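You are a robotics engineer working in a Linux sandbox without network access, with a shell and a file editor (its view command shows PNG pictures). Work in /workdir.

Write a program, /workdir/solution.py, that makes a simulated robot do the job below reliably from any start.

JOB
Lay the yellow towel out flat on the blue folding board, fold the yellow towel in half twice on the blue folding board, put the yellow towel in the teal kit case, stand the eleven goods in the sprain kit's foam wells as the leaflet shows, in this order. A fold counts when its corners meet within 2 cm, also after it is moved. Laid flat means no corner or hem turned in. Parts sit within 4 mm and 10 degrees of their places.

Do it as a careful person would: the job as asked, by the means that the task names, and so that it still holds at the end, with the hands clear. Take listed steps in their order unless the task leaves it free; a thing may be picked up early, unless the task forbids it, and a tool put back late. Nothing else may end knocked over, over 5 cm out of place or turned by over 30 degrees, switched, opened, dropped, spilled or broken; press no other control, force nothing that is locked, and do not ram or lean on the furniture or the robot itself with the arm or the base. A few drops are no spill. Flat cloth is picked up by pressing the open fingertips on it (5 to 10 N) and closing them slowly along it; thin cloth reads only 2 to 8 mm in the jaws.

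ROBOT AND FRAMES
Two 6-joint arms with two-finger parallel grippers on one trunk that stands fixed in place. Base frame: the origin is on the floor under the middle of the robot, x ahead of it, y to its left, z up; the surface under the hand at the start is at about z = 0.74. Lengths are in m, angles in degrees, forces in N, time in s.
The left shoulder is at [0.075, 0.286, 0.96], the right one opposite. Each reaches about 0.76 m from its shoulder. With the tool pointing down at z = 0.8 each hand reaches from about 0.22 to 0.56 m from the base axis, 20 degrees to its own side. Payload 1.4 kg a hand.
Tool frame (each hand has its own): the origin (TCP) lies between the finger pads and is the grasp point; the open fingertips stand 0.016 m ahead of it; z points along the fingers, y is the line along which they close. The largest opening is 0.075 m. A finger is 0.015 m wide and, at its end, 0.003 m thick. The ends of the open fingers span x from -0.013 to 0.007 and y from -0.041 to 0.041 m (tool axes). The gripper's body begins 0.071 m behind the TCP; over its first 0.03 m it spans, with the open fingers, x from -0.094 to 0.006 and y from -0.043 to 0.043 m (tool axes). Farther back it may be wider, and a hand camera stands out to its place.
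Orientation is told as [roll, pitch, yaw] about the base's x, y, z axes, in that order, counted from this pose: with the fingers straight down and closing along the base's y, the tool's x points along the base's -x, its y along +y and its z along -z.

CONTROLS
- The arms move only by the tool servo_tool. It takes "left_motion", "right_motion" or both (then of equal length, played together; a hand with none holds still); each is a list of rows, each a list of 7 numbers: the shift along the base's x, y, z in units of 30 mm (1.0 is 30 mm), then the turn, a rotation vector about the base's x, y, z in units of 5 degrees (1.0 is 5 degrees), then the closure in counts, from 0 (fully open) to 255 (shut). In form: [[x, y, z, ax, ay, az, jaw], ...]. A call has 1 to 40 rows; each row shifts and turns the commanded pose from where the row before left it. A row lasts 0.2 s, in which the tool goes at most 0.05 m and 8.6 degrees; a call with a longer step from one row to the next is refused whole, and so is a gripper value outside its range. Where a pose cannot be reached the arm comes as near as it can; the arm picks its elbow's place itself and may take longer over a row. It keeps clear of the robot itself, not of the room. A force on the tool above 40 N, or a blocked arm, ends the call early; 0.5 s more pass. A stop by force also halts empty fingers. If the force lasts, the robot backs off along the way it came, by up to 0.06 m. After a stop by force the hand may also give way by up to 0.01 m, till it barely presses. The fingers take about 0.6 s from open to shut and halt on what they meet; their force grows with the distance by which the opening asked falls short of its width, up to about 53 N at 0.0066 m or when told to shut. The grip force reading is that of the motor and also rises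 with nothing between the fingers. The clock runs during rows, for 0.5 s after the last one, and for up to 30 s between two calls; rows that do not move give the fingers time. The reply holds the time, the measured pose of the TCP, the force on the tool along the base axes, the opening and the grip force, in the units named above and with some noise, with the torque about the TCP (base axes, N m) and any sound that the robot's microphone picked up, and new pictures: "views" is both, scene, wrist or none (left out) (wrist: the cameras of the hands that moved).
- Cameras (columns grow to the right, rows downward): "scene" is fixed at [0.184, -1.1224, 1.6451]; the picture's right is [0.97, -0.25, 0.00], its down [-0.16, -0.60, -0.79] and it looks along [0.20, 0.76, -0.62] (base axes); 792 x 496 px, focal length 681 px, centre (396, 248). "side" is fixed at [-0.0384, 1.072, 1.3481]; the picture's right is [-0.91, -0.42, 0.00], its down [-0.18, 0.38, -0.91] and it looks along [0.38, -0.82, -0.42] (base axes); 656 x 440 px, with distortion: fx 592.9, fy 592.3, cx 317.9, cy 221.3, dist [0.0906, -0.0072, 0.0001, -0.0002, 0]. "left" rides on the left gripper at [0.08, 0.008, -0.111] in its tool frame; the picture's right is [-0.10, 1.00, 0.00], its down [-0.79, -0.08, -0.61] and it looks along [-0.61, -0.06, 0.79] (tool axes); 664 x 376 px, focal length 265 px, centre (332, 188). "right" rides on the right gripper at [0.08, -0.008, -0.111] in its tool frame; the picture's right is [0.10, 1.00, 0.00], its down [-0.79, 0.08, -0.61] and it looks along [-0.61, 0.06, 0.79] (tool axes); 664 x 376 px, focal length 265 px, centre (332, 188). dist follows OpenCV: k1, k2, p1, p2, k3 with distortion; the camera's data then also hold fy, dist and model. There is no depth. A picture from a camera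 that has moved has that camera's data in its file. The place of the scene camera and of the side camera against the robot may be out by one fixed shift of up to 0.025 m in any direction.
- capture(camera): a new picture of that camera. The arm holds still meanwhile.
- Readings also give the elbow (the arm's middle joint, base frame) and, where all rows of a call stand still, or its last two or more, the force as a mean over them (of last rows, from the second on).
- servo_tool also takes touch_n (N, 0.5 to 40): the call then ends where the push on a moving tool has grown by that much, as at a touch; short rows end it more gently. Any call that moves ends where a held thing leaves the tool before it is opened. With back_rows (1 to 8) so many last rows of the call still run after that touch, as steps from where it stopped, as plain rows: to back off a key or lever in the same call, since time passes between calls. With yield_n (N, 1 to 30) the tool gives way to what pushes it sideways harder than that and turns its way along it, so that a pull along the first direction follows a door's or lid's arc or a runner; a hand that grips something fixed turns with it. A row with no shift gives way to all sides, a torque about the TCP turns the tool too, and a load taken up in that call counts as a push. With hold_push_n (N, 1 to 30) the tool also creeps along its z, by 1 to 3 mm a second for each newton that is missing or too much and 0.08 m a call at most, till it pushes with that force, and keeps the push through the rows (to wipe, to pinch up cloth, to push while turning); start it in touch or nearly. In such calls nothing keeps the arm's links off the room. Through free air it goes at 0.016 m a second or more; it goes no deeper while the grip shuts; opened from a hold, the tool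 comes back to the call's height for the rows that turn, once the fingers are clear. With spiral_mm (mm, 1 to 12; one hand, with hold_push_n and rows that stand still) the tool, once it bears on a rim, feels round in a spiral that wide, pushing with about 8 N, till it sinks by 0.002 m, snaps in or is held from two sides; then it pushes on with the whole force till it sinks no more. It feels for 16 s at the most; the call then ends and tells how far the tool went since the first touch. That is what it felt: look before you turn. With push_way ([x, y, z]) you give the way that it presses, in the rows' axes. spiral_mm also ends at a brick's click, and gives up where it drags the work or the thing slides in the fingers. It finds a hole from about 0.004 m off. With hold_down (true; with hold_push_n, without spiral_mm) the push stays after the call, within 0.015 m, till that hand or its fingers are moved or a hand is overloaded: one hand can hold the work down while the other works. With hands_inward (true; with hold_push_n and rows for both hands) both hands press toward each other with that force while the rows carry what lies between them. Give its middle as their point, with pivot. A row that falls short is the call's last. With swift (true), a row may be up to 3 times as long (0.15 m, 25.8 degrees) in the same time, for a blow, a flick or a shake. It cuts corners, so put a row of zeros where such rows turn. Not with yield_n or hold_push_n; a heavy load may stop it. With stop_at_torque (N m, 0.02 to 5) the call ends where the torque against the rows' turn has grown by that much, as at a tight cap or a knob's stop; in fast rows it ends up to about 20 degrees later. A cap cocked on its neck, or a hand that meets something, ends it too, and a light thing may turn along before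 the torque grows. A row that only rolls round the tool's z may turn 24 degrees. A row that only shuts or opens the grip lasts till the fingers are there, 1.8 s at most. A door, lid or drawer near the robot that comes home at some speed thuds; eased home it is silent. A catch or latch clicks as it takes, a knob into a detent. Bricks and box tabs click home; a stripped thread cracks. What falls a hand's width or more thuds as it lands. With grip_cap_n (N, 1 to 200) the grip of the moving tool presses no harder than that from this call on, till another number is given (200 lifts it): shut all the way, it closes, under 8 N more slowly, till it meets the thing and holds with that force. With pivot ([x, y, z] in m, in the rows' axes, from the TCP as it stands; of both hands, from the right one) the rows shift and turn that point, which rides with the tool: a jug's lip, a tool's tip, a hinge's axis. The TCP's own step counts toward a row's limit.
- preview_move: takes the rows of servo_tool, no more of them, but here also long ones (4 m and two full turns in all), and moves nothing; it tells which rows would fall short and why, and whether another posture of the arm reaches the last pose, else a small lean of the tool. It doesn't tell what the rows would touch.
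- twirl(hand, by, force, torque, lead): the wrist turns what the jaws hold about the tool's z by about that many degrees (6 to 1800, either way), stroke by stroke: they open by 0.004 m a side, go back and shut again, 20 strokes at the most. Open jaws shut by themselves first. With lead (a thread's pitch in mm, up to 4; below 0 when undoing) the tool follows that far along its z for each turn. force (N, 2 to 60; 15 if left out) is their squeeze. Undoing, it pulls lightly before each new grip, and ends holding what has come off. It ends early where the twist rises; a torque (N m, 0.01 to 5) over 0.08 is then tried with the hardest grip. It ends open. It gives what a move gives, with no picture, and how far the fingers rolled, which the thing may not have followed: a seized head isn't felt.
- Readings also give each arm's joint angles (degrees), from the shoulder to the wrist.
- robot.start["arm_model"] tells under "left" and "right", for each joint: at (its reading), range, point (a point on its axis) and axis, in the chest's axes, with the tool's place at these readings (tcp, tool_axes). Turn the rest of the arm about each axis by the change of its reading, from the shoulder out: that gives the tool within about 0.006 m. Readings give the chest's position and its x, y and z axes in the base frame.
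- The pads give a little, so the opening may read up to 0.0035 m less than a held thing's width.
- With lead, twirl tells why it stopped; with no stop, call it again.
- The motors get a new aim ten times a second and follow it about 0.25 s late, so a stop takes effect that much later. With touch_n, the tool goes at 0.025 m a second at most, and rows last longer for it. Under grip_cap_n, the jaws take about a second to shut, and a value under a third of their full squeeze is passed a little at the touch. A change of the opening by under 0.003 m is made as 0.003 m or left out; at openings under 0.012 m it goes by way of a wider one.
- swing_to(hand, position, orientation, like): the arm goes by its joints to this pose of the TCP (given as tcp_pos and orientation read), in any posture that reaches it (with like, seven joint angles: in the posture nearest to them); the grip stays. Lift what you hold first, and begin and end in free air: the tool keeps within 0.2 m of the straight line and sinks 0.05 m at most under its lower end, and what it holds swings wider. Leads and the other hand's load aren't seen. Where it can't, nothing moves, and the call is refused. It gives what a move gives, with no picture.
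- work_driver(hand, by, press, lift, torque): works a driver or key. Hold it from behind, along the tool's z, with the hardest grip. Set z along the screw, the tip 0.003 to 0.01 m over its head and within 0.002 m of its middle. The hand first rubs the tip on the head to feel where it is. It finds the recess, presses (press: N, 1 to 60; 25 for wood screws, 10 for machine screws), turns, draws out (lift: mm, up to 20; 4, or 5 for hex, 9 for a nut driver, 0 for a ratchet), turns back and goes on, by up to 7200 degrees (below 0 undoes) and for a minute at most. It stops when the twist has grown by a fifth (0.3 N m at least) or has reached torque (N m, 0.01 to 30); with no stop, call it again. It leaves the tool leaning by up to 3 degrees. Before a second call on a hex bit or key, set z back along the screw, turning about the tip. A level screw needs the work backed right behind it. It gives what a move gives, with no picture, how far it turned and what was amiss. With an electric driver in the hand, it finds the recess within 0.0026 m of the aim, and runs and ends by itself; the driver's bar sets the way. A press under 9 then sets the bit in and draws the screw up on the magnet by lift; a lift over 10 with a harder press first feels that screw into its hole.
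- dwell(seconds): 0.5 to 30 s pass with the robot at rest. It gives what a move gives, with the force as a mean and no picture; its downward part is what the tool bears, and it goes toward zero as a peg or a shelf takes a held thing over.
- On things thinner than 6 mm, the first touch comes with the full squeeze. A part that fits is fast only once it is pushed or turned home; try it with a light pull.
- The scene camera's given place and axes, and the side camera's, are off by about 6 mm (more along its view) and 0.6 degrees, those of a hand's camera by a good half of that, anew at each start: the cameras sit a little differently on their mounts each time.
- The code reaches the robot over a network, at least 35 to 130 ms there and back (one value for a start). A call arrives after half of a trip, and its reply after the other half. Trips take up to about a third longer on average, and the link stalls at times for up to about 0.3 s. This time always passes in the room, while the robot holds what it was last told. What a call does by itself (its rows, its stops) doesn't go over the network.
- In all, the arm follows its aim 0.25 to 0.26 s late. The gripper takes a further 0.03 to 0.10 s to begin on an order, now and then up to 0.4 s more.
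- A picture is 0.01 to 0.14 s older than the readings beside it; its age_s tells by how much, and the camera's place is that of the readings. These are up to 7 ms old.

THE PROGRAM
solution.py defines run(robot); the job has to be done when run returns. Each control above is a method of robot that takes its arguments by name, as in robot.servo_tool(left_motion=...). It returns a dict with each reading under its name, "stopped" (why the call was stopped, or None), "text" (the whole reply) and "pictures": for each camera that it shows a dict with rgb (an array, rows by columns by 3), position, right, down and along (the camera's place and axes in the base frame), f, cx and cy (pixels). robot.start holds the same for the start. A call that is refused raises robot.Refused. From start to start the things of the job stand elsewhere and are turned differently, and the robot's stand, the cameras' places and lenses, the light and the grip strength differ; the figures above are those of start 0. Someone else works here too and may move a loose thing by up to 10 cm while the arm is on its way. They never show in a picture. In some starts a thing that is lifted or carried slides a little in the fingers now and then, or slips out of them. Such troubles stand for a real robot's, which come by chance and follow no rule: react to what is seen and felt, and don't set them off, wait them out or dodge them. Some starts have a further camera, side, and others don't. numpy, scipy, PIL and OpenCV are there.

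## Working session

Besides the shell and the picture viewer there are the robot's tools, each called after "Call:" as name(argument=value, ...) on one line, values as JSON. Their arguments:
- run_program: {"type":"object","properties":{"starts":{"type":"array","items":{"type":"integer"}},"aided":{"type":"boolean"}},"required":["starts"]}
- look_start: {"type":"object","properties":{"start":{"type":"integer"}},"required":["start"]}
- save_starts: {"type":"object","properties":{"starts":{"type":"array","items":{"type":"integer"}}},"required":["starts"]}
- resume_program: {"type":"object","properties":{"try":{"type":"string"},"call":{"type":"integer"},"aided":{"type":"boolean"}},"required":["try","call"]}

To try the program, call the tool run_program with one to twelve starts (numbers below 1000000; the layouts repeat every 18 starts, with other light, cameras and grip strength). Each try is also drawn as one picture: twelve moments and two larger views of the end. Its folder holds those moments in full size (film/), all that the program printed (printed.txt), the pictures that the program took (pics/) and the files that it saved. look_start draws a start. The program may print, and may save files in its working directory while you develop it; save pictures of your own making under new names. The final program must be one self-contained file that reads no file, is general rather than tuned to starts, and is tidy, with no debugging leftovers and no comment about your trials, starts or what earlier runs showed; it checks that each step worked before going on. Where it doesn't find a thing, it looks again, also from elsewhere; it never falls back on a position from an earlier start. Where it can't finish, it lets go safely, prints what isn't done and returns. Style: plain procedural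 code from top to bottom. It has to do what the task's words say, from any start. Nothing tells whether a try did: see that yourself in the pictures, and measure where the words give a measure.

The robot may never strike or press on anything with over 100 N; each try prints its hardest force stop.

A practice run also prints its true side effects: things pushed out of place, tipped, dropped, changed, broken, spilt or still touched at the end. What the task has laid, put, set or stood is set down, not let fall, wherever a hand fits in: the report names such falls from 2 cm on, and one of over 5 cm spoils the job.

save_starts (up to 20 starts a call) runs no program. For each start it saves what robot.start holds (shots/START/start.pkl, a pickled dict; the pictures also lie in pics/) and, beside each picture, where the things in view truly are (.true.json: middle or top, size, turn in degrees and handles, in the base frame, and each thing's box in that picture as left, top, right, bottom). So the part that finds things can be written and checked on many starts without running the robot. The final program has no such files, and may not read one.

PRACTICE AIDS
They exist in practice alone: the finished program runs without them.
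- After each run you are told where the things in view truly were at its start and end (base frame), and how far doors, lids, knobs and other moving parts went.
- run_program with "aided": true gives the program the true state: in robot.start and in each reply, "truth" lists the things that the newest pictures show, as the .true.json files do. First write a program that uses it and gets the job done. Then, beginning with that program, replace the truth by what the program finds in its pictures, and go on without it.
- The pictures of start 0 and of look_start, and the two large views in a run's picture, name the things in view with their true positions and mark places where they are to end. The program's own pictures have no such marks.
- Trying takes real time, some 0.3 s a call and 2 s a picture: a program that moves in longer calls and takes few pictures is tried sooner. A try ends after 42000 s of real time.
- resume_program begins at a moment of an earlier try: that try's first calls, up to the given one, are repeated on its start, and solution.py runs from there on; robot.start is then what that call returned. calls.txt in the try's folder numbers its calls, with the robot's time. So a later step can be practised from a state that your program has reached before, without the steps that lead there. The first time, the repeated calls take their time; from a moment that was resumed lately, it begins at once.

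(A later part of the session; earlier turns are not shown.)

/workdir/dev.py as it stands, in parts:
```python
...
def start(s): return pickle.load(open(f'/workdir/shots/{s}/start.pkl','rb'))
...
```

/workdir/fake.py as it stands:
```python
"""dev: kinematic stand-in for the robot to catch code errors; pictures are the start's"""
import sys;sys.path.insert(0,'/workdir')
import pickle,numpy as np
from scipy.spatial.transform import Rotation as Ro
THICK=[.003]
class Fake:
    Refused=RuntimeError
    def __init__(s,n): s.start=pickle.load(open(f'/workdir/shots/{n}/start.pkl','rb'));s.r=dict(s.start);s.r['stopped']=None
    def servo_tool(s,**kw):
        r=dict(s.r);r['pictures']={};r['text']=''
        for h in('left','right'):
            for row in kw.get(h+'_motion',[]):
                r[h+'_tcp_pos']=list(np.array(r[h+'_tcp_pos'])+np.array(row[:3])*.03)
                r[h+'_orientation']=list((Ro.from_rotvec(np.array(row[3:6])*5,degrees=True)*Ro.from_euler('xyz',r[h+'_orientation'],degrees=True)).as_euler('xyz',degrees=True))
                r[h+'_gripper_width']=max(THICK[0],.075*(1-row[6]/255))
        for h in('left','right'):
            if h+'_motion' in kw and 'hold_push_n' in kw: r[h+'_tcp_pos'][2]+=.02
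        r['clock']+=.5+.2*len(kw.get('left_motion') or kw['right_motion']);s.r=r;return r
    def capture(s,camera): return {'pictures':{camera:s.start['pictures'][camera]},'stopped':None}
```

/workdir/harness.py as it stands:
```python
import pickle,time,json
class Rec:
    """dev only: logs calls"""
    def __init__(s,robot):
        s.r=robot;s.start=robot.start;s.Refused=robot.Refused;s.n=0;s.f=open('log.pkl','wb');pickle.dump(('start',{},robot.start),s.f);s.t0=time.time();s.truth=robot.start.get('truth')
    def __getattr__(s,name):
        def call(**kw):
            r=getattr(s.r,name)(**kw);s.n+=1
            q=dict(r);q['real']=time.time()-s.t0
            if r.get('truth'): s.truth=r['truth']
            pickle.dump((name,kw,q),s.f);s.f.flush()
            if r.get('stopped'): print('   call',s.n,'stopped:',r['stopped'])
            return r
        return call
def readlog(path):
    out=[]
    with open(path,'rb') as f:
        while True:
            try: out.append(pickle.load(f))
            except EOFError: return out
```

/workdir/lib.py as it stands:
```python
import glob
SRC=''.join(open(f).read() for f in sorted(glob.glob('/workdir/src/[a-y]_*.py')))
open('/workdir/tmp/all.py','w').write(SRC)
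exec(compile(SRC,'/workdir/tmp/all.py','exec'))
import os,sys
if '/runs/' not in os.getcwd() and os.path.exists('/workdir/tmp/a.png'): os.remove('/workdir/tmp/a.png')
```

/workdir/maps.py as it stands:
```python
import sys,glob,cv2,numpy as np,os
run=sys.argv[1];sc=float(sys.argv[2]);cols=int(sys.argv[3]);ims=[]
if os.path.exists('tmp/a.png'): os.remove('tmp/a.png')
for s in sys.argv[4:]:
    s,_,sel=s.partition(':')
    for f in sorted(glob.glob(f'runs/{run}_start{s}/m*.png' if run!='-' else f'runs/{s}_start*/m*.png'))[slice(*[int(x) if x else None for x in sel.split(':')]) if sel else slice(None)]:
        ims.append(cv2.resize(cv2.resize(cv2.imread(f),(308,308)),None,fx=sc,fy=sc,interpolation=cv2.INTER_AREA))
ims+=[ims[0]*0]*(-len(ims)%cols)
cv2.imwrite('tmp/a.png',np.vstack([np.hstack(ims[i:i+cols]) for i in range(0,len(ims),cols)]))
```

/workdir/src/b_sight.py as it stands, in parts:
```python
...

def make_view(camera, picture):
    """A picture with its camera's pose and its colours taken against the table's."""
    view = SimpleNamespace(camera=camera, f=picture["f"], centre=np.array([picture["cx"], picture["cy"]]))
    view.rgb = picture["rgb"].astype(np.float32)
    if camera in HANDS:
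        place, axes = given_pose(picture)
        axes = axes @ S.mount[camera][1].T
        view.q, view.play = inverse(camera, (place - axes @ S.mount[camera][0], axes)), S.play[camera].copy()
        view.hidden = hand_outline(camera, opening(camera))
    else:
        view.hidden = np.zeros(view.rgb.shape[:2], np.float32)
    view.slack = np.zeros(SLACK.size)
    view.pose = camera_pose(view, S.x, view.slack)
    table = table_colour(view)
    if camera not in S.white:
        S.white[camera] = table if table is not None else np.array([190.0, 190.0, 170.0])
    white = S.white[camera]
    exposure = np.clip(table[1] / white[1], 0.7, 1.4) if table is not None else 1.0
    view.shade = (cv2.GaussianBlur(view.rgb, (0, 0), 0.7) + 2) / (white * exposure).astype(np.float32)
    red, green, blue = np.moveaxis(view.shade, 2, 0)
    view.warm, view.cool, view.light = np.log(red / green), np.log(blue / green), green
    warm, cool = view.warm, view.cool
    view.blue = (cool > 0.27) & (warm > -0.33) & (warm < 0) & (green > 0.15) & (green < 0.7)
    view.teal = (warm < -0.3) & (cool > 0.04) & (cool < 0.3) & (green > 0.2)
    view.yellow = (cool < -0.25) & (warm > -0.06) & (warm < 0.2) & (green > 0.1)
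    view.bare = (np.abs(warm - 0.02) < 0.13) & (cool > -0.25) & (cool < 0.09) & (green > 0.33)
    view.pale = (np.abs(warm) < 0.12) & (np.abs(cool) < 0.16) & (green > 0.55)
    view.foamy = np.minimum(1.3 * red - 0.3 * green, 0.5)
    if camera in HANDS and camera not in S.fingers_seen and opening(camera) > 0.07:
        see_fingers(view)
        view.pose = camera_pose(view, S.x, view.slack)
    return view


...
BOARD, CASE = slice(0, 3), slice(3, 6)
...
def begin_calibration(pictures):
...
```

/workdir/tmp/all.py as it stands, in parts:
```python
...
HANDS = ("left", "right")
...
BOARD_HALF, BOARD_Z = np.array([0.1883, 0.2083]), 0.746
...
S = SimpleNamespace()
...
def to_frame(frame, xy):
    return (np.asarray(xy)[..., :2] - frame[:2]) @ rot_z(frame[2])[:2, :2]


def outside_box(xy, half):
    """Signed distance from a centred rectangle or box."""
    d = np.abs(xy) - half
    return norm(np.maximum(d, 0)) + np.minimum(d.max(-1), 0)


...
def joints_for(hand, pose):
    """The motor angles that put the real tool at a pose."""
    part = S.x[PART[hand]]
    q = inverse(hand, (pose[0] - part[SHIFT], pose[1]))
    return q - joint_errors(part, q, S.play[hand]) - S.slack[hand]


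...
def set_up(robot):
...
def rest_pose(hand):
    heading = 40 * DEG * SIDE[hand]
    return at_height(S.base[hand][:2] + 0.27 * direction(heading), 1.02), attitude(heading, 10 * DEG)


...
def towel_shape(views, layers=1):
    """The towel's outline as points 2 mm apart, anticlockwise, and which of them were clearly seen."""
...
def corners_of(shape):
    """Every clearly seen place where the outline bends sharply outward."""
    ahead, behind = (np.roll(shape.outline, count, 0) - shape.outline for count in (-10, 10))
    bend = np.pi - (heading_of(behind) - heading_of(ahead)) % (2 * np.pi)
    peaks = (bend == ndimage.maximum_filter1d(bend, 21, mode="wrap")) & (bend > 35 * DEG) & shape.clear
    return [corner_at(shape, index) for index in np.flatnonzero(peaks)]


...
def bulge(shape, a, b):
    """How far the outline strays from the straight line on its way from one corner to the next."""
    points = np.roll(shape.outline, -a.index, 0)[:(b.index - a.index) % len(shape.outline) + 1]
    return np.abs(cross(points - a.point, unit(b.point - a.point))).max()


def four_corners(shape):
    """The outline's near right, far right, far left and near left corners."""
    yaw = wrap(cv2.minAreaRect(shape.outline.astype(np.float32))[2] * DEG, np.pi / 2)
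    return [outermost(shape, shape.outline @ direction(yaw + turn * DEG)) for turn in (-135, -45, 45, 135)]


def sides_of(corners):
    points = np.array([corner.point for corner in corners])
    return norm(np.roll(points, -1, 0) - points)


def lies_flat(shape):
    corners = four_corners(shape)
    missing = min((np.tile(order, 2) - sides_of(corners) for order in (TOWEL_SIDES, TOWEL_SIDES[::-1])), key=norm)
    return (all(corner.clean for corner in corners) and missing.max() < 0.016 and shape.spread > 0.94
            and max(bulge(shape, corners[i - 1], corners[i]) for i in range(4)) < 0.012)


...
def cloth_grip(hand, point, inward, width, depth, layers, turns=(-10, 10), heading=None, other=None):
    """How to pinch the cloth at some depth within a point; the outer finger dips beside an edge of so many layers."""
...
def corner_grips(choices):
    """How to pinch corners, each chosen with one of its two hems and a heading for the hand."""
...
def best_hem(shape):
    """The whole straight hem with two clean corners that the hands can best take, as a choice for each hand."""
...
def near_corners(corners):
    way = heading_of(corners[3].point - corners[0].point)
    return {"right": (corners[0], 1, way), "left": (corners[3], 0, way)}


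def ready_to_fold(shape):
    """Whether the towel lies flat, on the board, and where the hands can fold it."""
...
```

```bash
cd /workdir && cat > tb.py <<'EOF'
import re,sys
for s in sys.argv[2:]:
    t=open(f'runs/{sys.argv[1]}_start{s}/dev.txt').read()
    t=re.sub(r'array|np\.float64|[\(\)\',]','',t);t=re.sub(r'(?<=\d)\.(?!\d)','',t);t=re.sub(r' +',' ',t);t=re.sub(r'snapshot \d+\n','',t)
    t=t.split('Traceback')[0].replace('out of reach approached as far as the arm can','OOR').replace('the arm would meet','meet').replace('MISSED the','MISS')
    L=[l.replace('\n',' | ')[:420] for l in t.split('\n\n')]
    print('==',s);print('\n'.join(L[:26]+['...']*(len(L)>30)+L[26:][-4:]))
EOF
python3 tb.py 021 12 13 14 15 16 17 | cut -c1-400 | awk 'NR<200' | grep -v "^\[L1 m[0-9]* c[0-9]* t[0-9]* r[0-9]* sp0.9[0-9]/1.0 v[01]*\] | MISS cloth is out" 
```

```text
== 12
 | [L1 m1 c5 t9 r0 sp0.33/0.34 v11] | close l 6.6 t7 | held l 6.6 d[26 54]
[tail m2 c20 t50 r10 sp0.49/0.47 v111] | close r 5.5 t35 | held r 5.1 d[13 55]
[apex m3 c32 t84 r18 sp0.30/0.37 v1] | close l 4.3 t8 | held l 3.9 d[15 91]
[L1 m4 c50 t133 r25 sp0.83/0.83 v111] | close r 3.9 t9 l 3.1 t9 | held r 3.9 d[ 17 200] l 2.7 d[ 22 250]
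[L1 m5 c67 t183 r30 sp1.00/0.98 v11] | close r 3.9 t9 l 3.9 t9 | held r 3.9 d[ 14 241] l 3.5 d[ 14 251] | flip 1 [r [259 67] [30 13] [534 71] l [255 365] [ 29 -15] [531 358]] | end [r [491 86 763] [521 63] l [495 350 760] [522 362]] [[499 363 13] [488 76 18] [519 61 5] [529 359 3]]
[L2 m6 c88 t236 r37 sp0.51/0.52 v11] [ 8 302] [[528 363 17] [521 69 17] [519 61 3] [530 359 3]] [0.301 0.139] | close l 7.0 t10 | held l 7.0 d[58 59] | flip 2 [l [520 65] [-58 56] [526 365]] | end [l [469 296 769] [530 350]] [[530 350 15] [522 265 40] [520 262 27] [531 345 3]]
[L4 m7 c107 t269 r42 sp0.25/0.27 v11] [ 5 15] [[533 342 9] [538 344 14] [535 329 23] [533 338 3]] [0.15 0.138] | close l 12.9 t13 | held l 12.1 d[37 38]
[bay m8 c126 t315 r50 sp0.23/0.26 v1] [ 8 16] [[411 2 4] [417 2 9] [419 -12 21] [413 -7 1]] [0.138 0.149] | DONE | 
== 13
 | [L1 m1 c5 t9 r0 sp0.36/0.37 v11] | close l 6.1 t7 | held l 3.8 d[41 90]
[tail m2 c18 t49 r8 sp0.60/0.58 v11] | close r 5.4 t37 | held r 5.4 d[ 22 111]
[apex m3 c29 t88 r15 sp0.36/0.45 v1] | close l 3.5 t9 | held l 3.5 d[10 78]
[L1 m4 c45 t131 r21 sp1.00/1.0 v11] | close r 5.4 t9 l 5.4 t8 | held r 5.4 d[ 25 242] l 2.6 d[ 10 254] | flip 1 [r [295 51] [33 20] [584 53] l [295 328] [ 24 -17] [580 327]] | end [r [539 87 760] [573 63] l [539 319 762] [561 333]] [[534 66 13] [579 58 3] [567 332 3] [541 329 15]]
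[L2 m5 c66 t182 r28 sp0.51/0.52 v11] [ 18 278] [[594 78 18] [585 62 3] [561 333 3] [558 339 19]] [0.152 0.288] | close l 8.6 t25 | held l 8.0 d[44 55] | flip 2 [l [597 81] [-68 38] [555 343]] | end [l [507 272 769] [559 331]] [[563 267 30] [543 248 28] [563 322 3] [559 328 19]]
[L4 m6 c86 t231 r34 sp0.24/0.27 v11] [12 21] [[553 325 16] [546 314 22] [567 311 3] [563 318 18]] [0.152 0.143] | close l 14.1 t13 | held l 13.4 d[27 32]
[bay m7 c105 t271 r41 sp0.22/0.25 v1] [13 28] [[428 -17 8] [425 -25 21] [446 -38 1] [440 -21 5]] [0.145 0.143] | DONE
[L1 m8 c113 t286 r42 sp0.24/0.25 v111] | MISS towel is out of reach [] [0.0749 0.0749]
[L1 m9 c115 t290 r42 sp0.25/0.25 v1] | MISS towel is out of reach [] [0.0749 0.0749]
[L1 m10 c117 t292 r42 sp0.25/0.25 v1] | MISS towel is out of reach [] [0.0749 0.0749]
[L1 m11 c119 t294 r42 sp0.25/0.25 v1] | MISS towel is out of reach [] [0.0749 0.0749]
[L1 m12 c121 t296 r42 sp0.26/0.25 v1] | MISS towel is out of reach [] [0.0749 0.0749]
[L1 m13 c123 t297 r42 sp0.26/0.25 v1] | MISS towel is out of reach [] [0.0749 0.0749]
[L1 m14 c125 t299 r42 sp0.26/0.25 v1] | MISS towel is out of reach [] [0.0749 0.0749]
[L1 m15 c127 t301 r42 sp0.25/0.25 v1] | MISS towel is out of reach [] [0.0749 0.0749]
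[L1 m16 c129 t302 r43 sp0.25/0.25 v1] | MISS towel is out of reach [] [0.0749 0.0749]
[L1 m17 c131 t304 r43 sp0.26/0.25 v1] | MISS towel is out of reach [] [0.0749 0.0749]
[L1 m18 c133 t306 r43 sp0.26/0.25 v1] | MISS towel is out of reach [] [0.0749 0.0749]
[L1 m19 c135 t307 r43 sp0.26/0.25 v1] | MISS towel is out of reach [] [0.0749 0.0749]
[L1 m20 c137 t309 r43 sp0.25/0.25 v1] | MISS towel is out of reach [] [0.0749 0.0749]
[L1 m21 c139 t310 r43 sp0.26/0.25 v1] | MISS towel is out of reach [] [0.0749 0.0749]
[L1 m22 c141 t312 r43 sp0.26/0.25 v1] | MISS towel is out of reach [] [0.0749 0.0749]
[L1 m23 c143 t314 r43 sp0.26/0.25 v1] | MISS towel is out of reach [] [0.0749 0.0749]
[L1 m24 c145 t316 r43 sp0.26/0.25 v1] | MISS towel is out of reach [] [0.0749 0.0749]
[L1 m25 c147 t318 r44 sp0.26/0.25 v1] | MISS towel is out of reach [] [0.0749 0.0749]
[L1 m26 c149 t319 r44 sp0.25/0.25 v1] | MISS towel is out of reach [] [0.0749 0.0749]
...
[L1 m240 c577 t684 r69 sp0.25/0.25 v1] | MISS towel is out of reach [] [0.0749 0.0749]
[L1 m241 c579 t686 r69 sp0.26/0.25 v1] | MISS towel is out of reach [] [0.0749 0.0749]
[L1 m242 c581 t688 r69 sp0.26/0.25 v1] | MISS towel is out of reach [] [0.0749 0.0749]
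[L1 m243 c583 t690 r70 sp0.25/0.25 v1] | MISS towel is out of reach [] [0.0749 0.0749] | 
== 14
 | [L1 m1 c4 t7 r0 sp0.47/0.47 v11] | close l 2.2 t10 | held l 2.2 d[ 63 107]
[tail m2 c17 t37 r7 sp0.52/0.46 v11] | close r 3.0 t30 | held r 2.4 d[16 33]
[apex m3 c28 t61 r12 sp0.42/0.46 v1] | close l 8.8 t23 | held l 8.2 d[64 69]
[L1 m4 c48 t108 r18 sp0.69/0.68 v111] | close r 2.6 t50 l 4.0 t28 | held r 2.6 d[ 7 151] l 4.0 d[ 13 110]
[L1 m5 c68 t163 r25 sp0.91/0.9 v11] | close r 3.6 t9 l 4.0 t9 | held r 3.6 d[ 6 215] l 3.8 d[ 13 246]
[L1 m6 c86 t208 r30 sp1.01/0.99 v11] | close r 3.8 t9 l 5.2 t9 | held r 3.6 d[ 15 235] l 5.0 d[ 17 242] | flip 1 [r [278 118] [31 11] [551 118] l [281 412] [ 26 -19] [556 412]] | end [r [509 144 761] [541 126] l [518 395 759] [543 410]] [[507 133 14] [518 411 13] [540 410 13] [541 118 12]]
[L2 m7 c107 t265 r37 sp0.51/0.52 v11] [ 13 298] [[548 125 19] [541 413 20] [541 411 8] [539 115 6]] [0.141 0.303] | close l 7.0 t10 | held l 6.8 d[47 57] | flip 2 [l [549 121] [-60 49] [543 414]] | end [l [490 350 768] [549 401]] [[548 336 36] [544 400 17] [543 398 6] [532 328 26]]
[L4 m8 c127 t296 r42 sp0.26/0.27 v11] [ 4 14] [[551 398 18] [546 390 9] [543 387 3] [541 388 21]] [0.154 0.141] | close l 14.2 t13 | held l 13.4 d[32 35]
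[bay m9 c148 t340 r49 sp0.23/0.25 v11] [ 5 15] [[465 46 9] [460 39 5] [460 34 1] [461 32 19]] [0.136 0.154] | DONE | 
== 15
 | [L1 m1 c4 t6 r0 sp0.36/0.36 v11] | close l 4.1 t7 | held l 4.1 d[51 97]
[tail m2 c25 t50 r9 sp0.61/0.59 v111101] | close r 4.9 t37 | held r 4.9 d[ 16 129]
[apex m3 c39 t86 r15 sp0.78/0.82 v11] | close l 5.2 t20 | held l 4.9 d[ 10 223]
[L1 m4 c57 t134 r22 sp0.96/0.94 v11] | close r 2.6 t42 l 3.8 t30 | held r 2.3 d[ 12 198] l 3.8 d[ 11 243]
[L1 m5 c75 t183 r27 sp1.01/1.0 v11] | close r 4.1 t9 l 2.9 t9 | held r 3.8 d[ 14 240] l 2.9 d[ 22 243] | flip 1 [r [253 116] [31 10] [529 120] l [260 411] [ 24 -23] [529 414]] | end [r [484 133 760] [514 117] l [497 391 760] [521 409]] [[510 111 3] [522 406 3] [496 408 25] [486 120 12]]
[L2 m6 c97 t231 r32 sp0.50/0.51 v11] [ 10 295] [[517 113 3] [525 405 3] [519 408 21] [522 122 21]] [0.141 0.302] | close l 8.1 t12 | held l 7.8 d[48 52] | flip 2 [l [526 122] [-59 47] [522 414]] | end [l [467 350 767] [525 400]] [[507 318 25] [532 392 3] [529 395 16] [515 322 36]]
[L4 m7 c118 t272 r39 sp0.25/0.27 v00] [14 18] [[515 388 25] [532 386 3] [529 389 11] [524 402 16]] [0.142 0.155] | close l 14.2 t13 | held l 9.6 d[33 36] | MISS fingers did not take all layers [] [0.049 0.0751]
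[L4 m8 c134 t306 r43 sp0.25/0.27 v1] [ 9 17] [[525 379 28] [533 376 3] [534 381 13] [529 393 10]] [0.152 0.144] | close l 14.2 t14 | held l 13.3 d[37 39]
[bay m9 c153 t353 r52 sp0.23/0.26 v1] [ 6 16] [[365 44 23] [369 47 1] [368 55 6] [364 60 9]] [0.135 0.15 ] | DONE | 
== 16
 | [L1 m1 c5 t9 r0 sp0.40/0.42 v11] | close l 3.8 t7 | held l 3.8 d[61 63]
[tail m2 c16 t36 r6 sp0.18/0.57 v1] | close r 4.9 t30 | held r 4.6 d[ 24 117]
[apex m3 c30 t70 r13 sp0.53/0.59 v11] | close l 4.9 t6 | held l 4.6 d[12 84]
[L1 m4 c48 t118 r19 sp1.01/1.0 v111] | close r 3.8 t9 l 3.5 t8 | held r 3.8 d[ 14 256] l 3.5 d[ 13 256]
[L1 m5 c65 t168 r25 sp1.02/1.0 v11] | close r 5.3 t9 l 5.6 t8 | held r 2.8 d[ 27 248] l 2.4 d[ 23 242] | flip 1 [r [272 68] [31 17] [566 64] l [272 343] [ 26 -20] [571 338]] | end [r [519 94 759] [550 72] l [529 322 762] [553 336]] [[540 58 11] [505 78 33] [526 339 30] [550 335 7]]
[L2 m6 c90 t221 r31 sp0.49/0.51 v111] [ 14 276] [[543 60 9] [549 73 16] [553 336 10] [552 334 4]] [0.279 0.149] | close l 7.3 t14 | held l 7.3 d[55 60] | flip 2 [l [544 63] [-57 53] [552 338]] | end [l [494 275 770] [555 325]] [[544 243 29] [553 253 37] [559 325 9] [558 322 4]]
[L4 m7 c109 t257 r36 sp0.24/0.26 v11] [ 6 13] [[553 316 22] [555 329 20] [559 324 8] [558 322 3]] [0.142 0.145] | close l 8.8 t13 | held l 8.4 d[32 37] | MISS fingers did not take all layers [] [0.0479 0.0749]
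[L4 m8 c127 t298 r41 sp0.24/0.26 v11] [ 3 18] [[560 309 27] [558 326 15] [560 327 9] [562 325 3]] [0.136 0.15 ] | close l 12.9 t13 | held l 12.9 d[45 47]
[bay m9 c148 t343 r48 sp0.21/0.23 v11] [ 5 23] [[399 -29 45] [397 -22 14] [397 -27 5] [399 -45 1]] [0.126 0.147] | DONE | 
== 17
 | [L1 m1 c5 t8 r0 sp0.37/0.38 v11] | close l 8.5 t7 | held l 5.8 d[47 86]
[tail m2 c26 t52 r10 sp0.46/0.44 v111111] | MISS towel hangs too short [] [0.0054 0.0751]
[L1 m3 c37 t71 r12 sp0.47/0.46 v1111] | close l 3.7 t7 | held l 3.1 d[40 75]
[tail m4 c54 t112 r18 sp0.39/0.45 v1111] | close r 3.7 t37 | held r 3.7 d[15 50]
[apex m5 c65 t138 r22 sp0.50/0.57 v1] | close l 3.7 t6 | held l 3.7 d[ 19 115]
[L1 m6 c83 t181 r27 sp0.97/0.96 v111] | close r 5.4 t18 l 6.8 t9 | held r 4.8 d[ 19 244] l 2.7 d[ 23 249] | flip 1 [r [299 148] [30 18] [582 164] l [274 420] [ 28 -17] [563 428]] | end [r [537 221 761] [570 200] l [522 426 761] [548 439]] [[553 435 3] [522 439 33] [533 208 10] [577 161 7]]
[L2 m7 c104 t232 r34 sp0.50/0.51 v11] [ 55 286] [[555 436 3] [549 448 12] [593 215 13] [574 163 7]] [0.157 0.293] | close l 6.5 t12 | held l 6.1 d[60 81] | flip 2 [l [568 167] [-60 48] [549 455]] | end [l [496 384 767] [551 441]] [[564 424 3] [557 437 10] [572 414 25] [548 349 28]]
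[L4 m8 c123 t269 r39 sp0.25/0.27 v11] [10 28] [[566 421 3] [559 434 8] [576 412 12] [562 424 20]] [0.145 0.153] | close l 11.6 t18 | held l 11.6 d[34 43]
[bay m9 c144 t315 r45 sp0.22/0.23 v11] [17 27] [[403 43 1] [397 47 1] [421 60 6] [406 69 11]] [0.147 0.139] | DONE | 
```

```bash
cd /workdir && python3 maps.py 021 0.5 11 2::11 3::11 6::11 7::11 10::11
```

```text
(no output)
```

View /workdir/tmp/a.png

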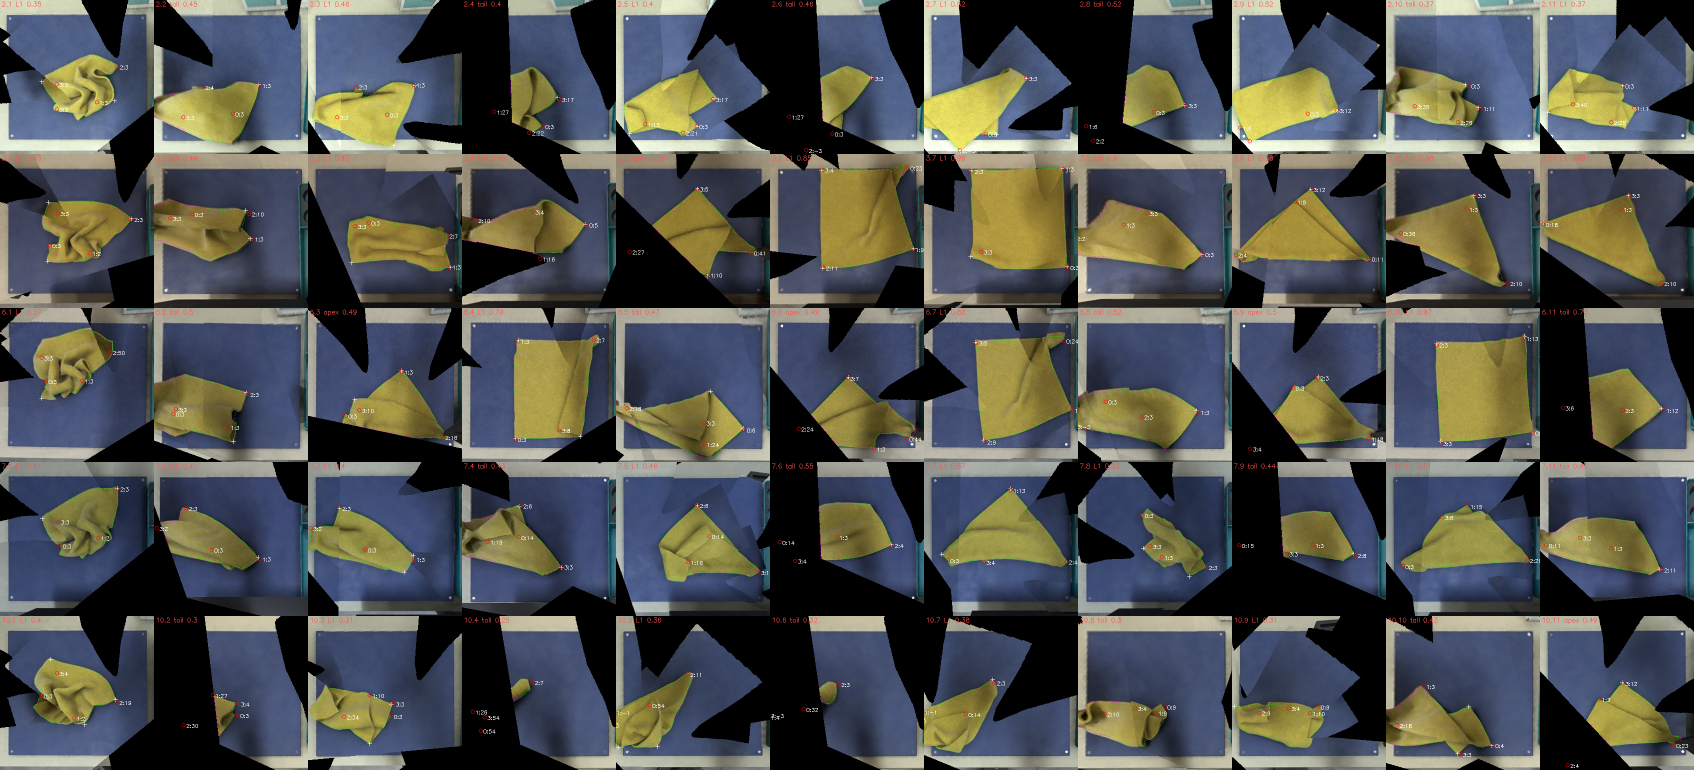

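```bash
cd /workdir && cat > offline.py <<'EOF'
import sys;sys.path.insert(0,'/workdir')
exec(open('/workdir/lib.py').read())
from harness import *
import fake,glob
np.set_printoptions(precision=3,suppress=True,linewidth=220)
def first(run,s):
    with open(f'/workdir/runs/{run}_start{s}/log.pkl','rb') as f: return pickle.load(f)[2]
def boot(run,s):
    rb=SimpleNamespace(start=first(run,s));set_up(rb);begin_calibration(rb.start['pictures'])
def revive(d):
    v=SimpleNamespace(**d);v.rgb=v.rgb.astype(np.float32);v.hidden=v.hidden.astype(np.float32);v.shade=(cv2.GaussianBlur(v.rgb,(0,0),.7)+2)/v.gain.astype(np.float32);paint(v);return v
def load(run,s,m):
    d=pickle.load(open(f'/workdir/runs/{run}_start{s}/s%02d.pkl'%m,'rb'));S.x=d['x'];S.size=d['size']
    for h in HANDS: S.q[h]=joints_for(h,rest_pose(h))
    d['views']=[revive(v) for v in d['views']];d['extra']=[revive(v) for v in d['extra']];d['shape']=towel_shape(d['views'],d['layers']);return SimpleNamespace(**d)
EOF
python3 - <<'EOF'
p='/workdir/src/b_sight.py';s=open(p).read()
a=s.index("    red, green, blue = np.moveaxis(view.shade, 2, 0)");b=s.index("    if camera in HANDS and camera not in S.fingers_seen")
body=s[a:b];s=s[:a]+"    paint(view)\n"+s[b:]
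s=s.replace("def make_view(",'def paint(view):\n    """Sort a view\'s pixels by their colours."""\n'+body+"\n\ndef make_view(")
open(p,'w').write(s)
EOF
cat > tmp/t1.py <<'EOF'
exec(open('/workdir/offline.py').read())
for s,ms in ((3,[7]),(6,[4,7,10]),(10,[12]),(16,[4]),(15,[4]),(17,[6])):
    boot('021',s)
    for m in ms:
        d=load('021',s,m);sh=d.shape;fc=four_corners(sh);cs=[c for c in corners_of(sh)]
        print(s,m,'spread %.2f'%sh.spread,'flat',lies_flat(sh),'ready',ready_to_fold(sh),'hem',best_hem(sh) is not None,'board',S.x[:2])
        print('  true',np.array(d.T['own_corners']).round(3).tolist())
        print('  four',[(c.point.round(3).tolist(),int(c.clean)) for c in fc],sides_of(fc),[round(bulge(sh,fc[i-1],fc[i]),3) for i in range(4)],'onboard',outside_box(to_frame(S.x[BOARD],np.array([c.point for c in fc])),BOARD_HALF).max().round(3))
        print('  corners',[(c.point.round(3).tolist(),int(c.clean)) for c in cs],[round(g.cost,2) for g in corner_grips(near_corners(fc)).values()])
boot('021',13);d=load('021',13,8);sh=d.shape;mid=sh.outline.mean(0);print(mid,S.x[CASE],to_frame(S.x[CASE],mid),cloth_grip('left',mid,0,.036,0,0,(-80,80),0))
L=readlog('runs/021_start2/log.pkl')
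for i in (21,22,23,24,25,86,87,88,89,90):
    n,kw,r=L[i]
    if n=='servo_tool': print(i,len(kw.get('right_motion',[])),np.sum(kw.get('right_motion',[[0]*7]),0)[:6]*([30]*3+[5]*3),r['right_tcp_pos'],r['right_orientation'],r['right_force'],r['right_joint angles'],r['stopped'])
L=readlog('runs/021_start11/log.pkl')
for i,(n,kw,r) in enumerate(L):
    if 'out of reach' in r.get('text',''): print(i,r['text'][:900]);break
EOF
python3 tmp/t1.py | sed 's/np.float64//g'
```

```text
3 7 spread 1.00 flat False ready False hem False board [0.354 0.35 ]
  true [[0.246, 0.151, 0.749], [0.541, 0.165, 0.749], [0.534, 0.437, 0.749], [0.293, 0.41, 0.749]]
  four [([0.247, 0.153], 1), ([0.542, 0.168], 1), ([0.536, 0.44], 1), ([0.278, 0.442], 1)] [0.295 0.272 0.258 0.291] [(0.025), (0.003), (0.004), (0.009)] onboard -0.001
  corners [([0.247, 0.153], 1), ([0.542, 0.168], 1), ([0.536, 0.44], 1), ([0.278, 0.442], 1)] [(0.01), (0.01)]
6 4 spread 0.78 flat False ready False hem False board [0.457 0.299]
  true [[0.294, 0.37, 0.749], [0.589, 0.362, 0.749], [0.593, 0.135, 0.753], [0.321, 0.239, 0.754]]
  four [([0.302, 0.175], 1), ([0.599, 0.122], 0), ([0.591, 0.362], 1), ([0.298, 0.37], 1)] [0.301 0.24  0.293 0.196] [(0.003), (0.012), (0.01), (0.008)] onboard -0.029
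  corners [([0.302, 0.175], 1), ([0.599, 0.122], 0), ([0.591, 0.362], 1), ([0.298, 0.37], 1)] [(0.07), (0.18)]
6 7 spread 0.82 flat False ready False hem False board [0.457 0.299]
  true [[0.59, 0.112, 0.77], [0.382, 0.086, 0.749], [0.287, 0.348, 0.755], [0.584, 0.374, 0.751]]
  four [([0.384, 0.085], 0), ([0.601, 0.114], 0), ([0.586, 0.375], 1), ([0.292, 0.351], 1)] [0.219 0.261 0.294 0.281] [(0.015), (0.049), (0.005), (0.004)] onboard 0.006
  corners [([0.384, 0.085], 0), ([0.601, 0.114], 0), ([0.586, 0.375], 1), ([0.292, 0.351], 1)] [(0.01), (0.01)]
6 10 spread 0.97 flat False ready False hem False board [0.457 0.3  ]
  true [[0.315, 0.091, 0.751], [0.598, 0.117, 0.759], [0.579, 0.378, 0.749], [0.283, 0.366, 0.749]]
  four [([0.318, 0.094], 0), ([0.603, 0.114], 1), ([0.582, 0.378], 1), ([0.289, 0.366], 1)] [0.286 0.265 0.293 0.274] [(0.007), (0.006), (0.009), (0.004)] onboard -0.002
  corners [([0.318, 0.094], 0), ([0.603, 0.114], 1), ([0.582, 0.378], 1), ([0.289, 0.366], 1)] [(0.01), (0.01)]
10 12 spread 0.72 flat False ready False hem False board [0.454 0.352]
  true [[0.593, 0.156, 0.759], [0.393, 0.35, 0.754], [0.284, 0.395, 0.755], [0.58, 0.426, 0.754]]
  four [([0.304, 0.264], 0), ([0.599, 0.17], 0), ([0.58, 0.431], 1), ([0.284, 0.399], 1)] [0.309 0.261 0.297 0.137] [(0.003), (0.007), (0.003), (0.003)] onboard -0.019
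  corners [([0.304, 0.264], 0), ([0.599, 0.17], 0), ([0.58, 0.431], 1), ([0.284, 0.399], 1)] [(0.43), (1.16)]
16 4 spread 1.01 flat True ready False hem True board [0.405 0.251]
  true [[0.285, 0.035, 0.75], [0.578, 0.055, 0.749], [0.563, 0.327, 0.749], [0.27, 0.313, 0.749]]
  four [([0.286, 0.035], 1), ([0.578, 0.057], 1), ([0.563, 0.33], 1), ([0.27, 0.314], 1)] [0.292 0.273 0.294 0.279] [(0.005), (0.003), (0.004), (0.004)] onboard 0.007
  corners [([0.286, 0.035], 1), ([0.578, 0.057], 1), ([0.563, 0.33], 1), ([0.27, 0.314], 1)] [(0.01), (0.01)]
15 4 spread 0.96 flat False ready False hem True board [0.354 0.301]
  true [[0.511, 0.096, 0.749], [0.539, 0.384, 0.749], [0.261, 0.396, 0.749], [0.308, 0.122, 0.749]]
  four [([0.308, 0.092], 1), ([0.521, 0.095], 1), ([0.537, 0.389], 1), ([0.259, 0.397], 1)] [0.213 0.294 0.278 0.309] [(0.028), (0.019), (0.005), (0.004)] onboard 0.001
  corners [([0.308, 0.092], 1), ([0.521, 0.095], 1), ([0.537, 0.389], 1), ([0.259, 0.397], 1)] [(0.03), (0.01)]
17 6 spread 0.97 flat True ready True hem True board [0.403 0.35 ]
  true [[0.565, 0.427, 0.749], [0.274, 0.418, 0.752], [0.3, 0.144, 0.749], [0.584, 0.163, 0.754]]
  four [([0.299, 0.143], 1), ([0.582, 0.164], 1), ([0.563, 0.428], 1), ([0.274, 0.42], 1)] [0.284 0.265 0.289 0.279] [(0.008), (0.007), (0.008), (0.004)] onboard -0.001
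  corners [([0.299, 0.143], 1), ([0.582, 0.164], 1), ([0.563, 0.428], 1), ([0.274, 0.42], 1)] [(0.03), (0.01)]
[ 0.39  -0.103] [ 0.443 -0.097  0.061] [-0.054 -0.003] namespace(pose=(array([ 0.39 , -0.101,  0.765]), array([[-0.   ,  1.   ,  0.   ],
       [ 0.94 ,  0.   , -0.342],
       [-0.342,  0.   , -0.94 ]])), cost=(inf), width=0.036, pin=array([0.004, 0.018, 0.016]), inward=array([1., 0., 0.]))
21 6 [  0.269  -7.762 -80.816  -0.295   0.784   2.099] [0.4064, 0.287, 0.7827] [12.0, -53.6, 52.6] [-6.3, -9.7, 2.5] [57.3, 73.6, 0.0, 47.9, 4.4, 81.8, 2.8] None
22 3 [-21.349 -29.825 -58.5    -8.231   4.931  -0.778] [0.4042, 0.288, 0.7795] [12.2, -53.5, 52.5] [-2.1, -1.6, 8.3] [57.5, 74.1, 0.0, 47.5, 4.5, 81.8, 3.0] None
23 8 [ 0. -0.  0.  0.  0. -0.] [0.4037, 0.2883, 0.7794] [12.5, -53.5, 52.6] [-1.5, -2.5, 9.3] [57.4, 74.1, 0.0, 47.6, 4.3, 81.4, 2.9] None
24 6 [  4.031  45.407 129.557   9.393  -5.151  -0.418] [0.3898, 0.2947, 0.8064] [12.8, -52.5, 52.6] [0.2, -0.1, 0.2] [58.8, 71.3, 0.0, 46.3, 9.2, 82.2, 3.8] stopped in row 6 (right hand): the arm was blocked; the commanded pose is now the measured one
25 6 [ -8.351  -5.33  -26.013  -2.054 -11.469  -2.781] [0.3822, 0.2918, 0.7934] [-3.5, -57.3, 63.6] [1.9, 3.4, 0.9] [62.0, 67.6, 0.0, 59.6, -4.5, 92.1, -0.9] None
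86 9 [ 1.835 37.046 36.697  8.242 -1.94   0.17 ] [0.3417, 0.2873, 0.7829] [14.4, -49.7, 21.3] [-0.2, 0.3, 3.1] [67.9, 67.8, 0.0, 56.6, 7.9, 111.4, 30.4] None
87 3 [ -5.692 -29.313 -36.237  -7.421   1.926  -0.01 ] [0.3413, 0.2869, 0.7806] [14.3, -49.6, 21.4] [0.4, 1.1, 8.2] [67.9, 68.1, 0.0, 56.6, 7.8, 111.5, 30.4] None
88 8 [ 0.  0.  0.  0.  0. -0.] [0.3425, 0.2895, 0.7798] [15.2, -50.7, 20.3] [-3.0, -6.3, 10.4] [68.1, 68.3, 0.0, 57.1, 5.8, 112.1, 30.4] None
89 7 [  7.112  53.793 129.586  11.803  -5.337  -1.696] [0.3346, 0.2999, 0.8075] [15.1, -50.7, 20.1] [0.3, -0.1, -0.4] [69.3, 67.7, 0.0, 51.6, 12.4, 113.3, 31.5] stopped in row 7 (right hand): the arm was blocked; the commanded pose is now the measured one
90 7 [  2.589 -13.909 -32.441   8.001  14.434  11.234] [0.3398, 0.2886, 0.7916] [32.4, -41.3, 18.1] [0.7, 0.7, 2.3] [62.7, 64.4, 0.0, 63.1, 1.9, 90.5, 31.8] None
28 clock: 70.4
left_tcp_pos: [0.2884, 0.3749, 0.7813]
left_orientation: [0.7, -8.8, -0.4]
left_force: [0.9, -1.0, 2.7]
left_moment: [-0.24, 0.06, 0.04]
left_gripper_width: 0.0046
left_finger_force: 60.2
left_joint angles: [-16.4, 13.5, 0.0, 139.6, 18.3, 88.1, -16.6]
left_elbow: [0.1381, 0.3231, 1.2169]
right_tcp_pos: [0.2834, 0.1197, 0.7726]
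right_orientation: [22.1, -26.7, 22.9]
right_force: [1.1, -0.1, 3.5]
right_moment: [-0.2, -0.07, -0.02]
right_gripper_width: 0.0036
right_finger_force: 60.0
right_joint angles: [57.9, 39.5, 0.0, 107.2, -0.7, 86.0, 30.8]
right_elbow: [0.1599, -0.1411, 1.1639]
right hand out of reach, approached as far as the arm can: row 38 (row 38: the arm would meet the robot's body; short by 0.004 m and 0.0 degrees)
left joints allow a turn about the tool's z of: [100.0, -150.0]
right joints allow a turn about the tool's z of: [0.0, -110.0]
chest position: [-0.0002, -
```

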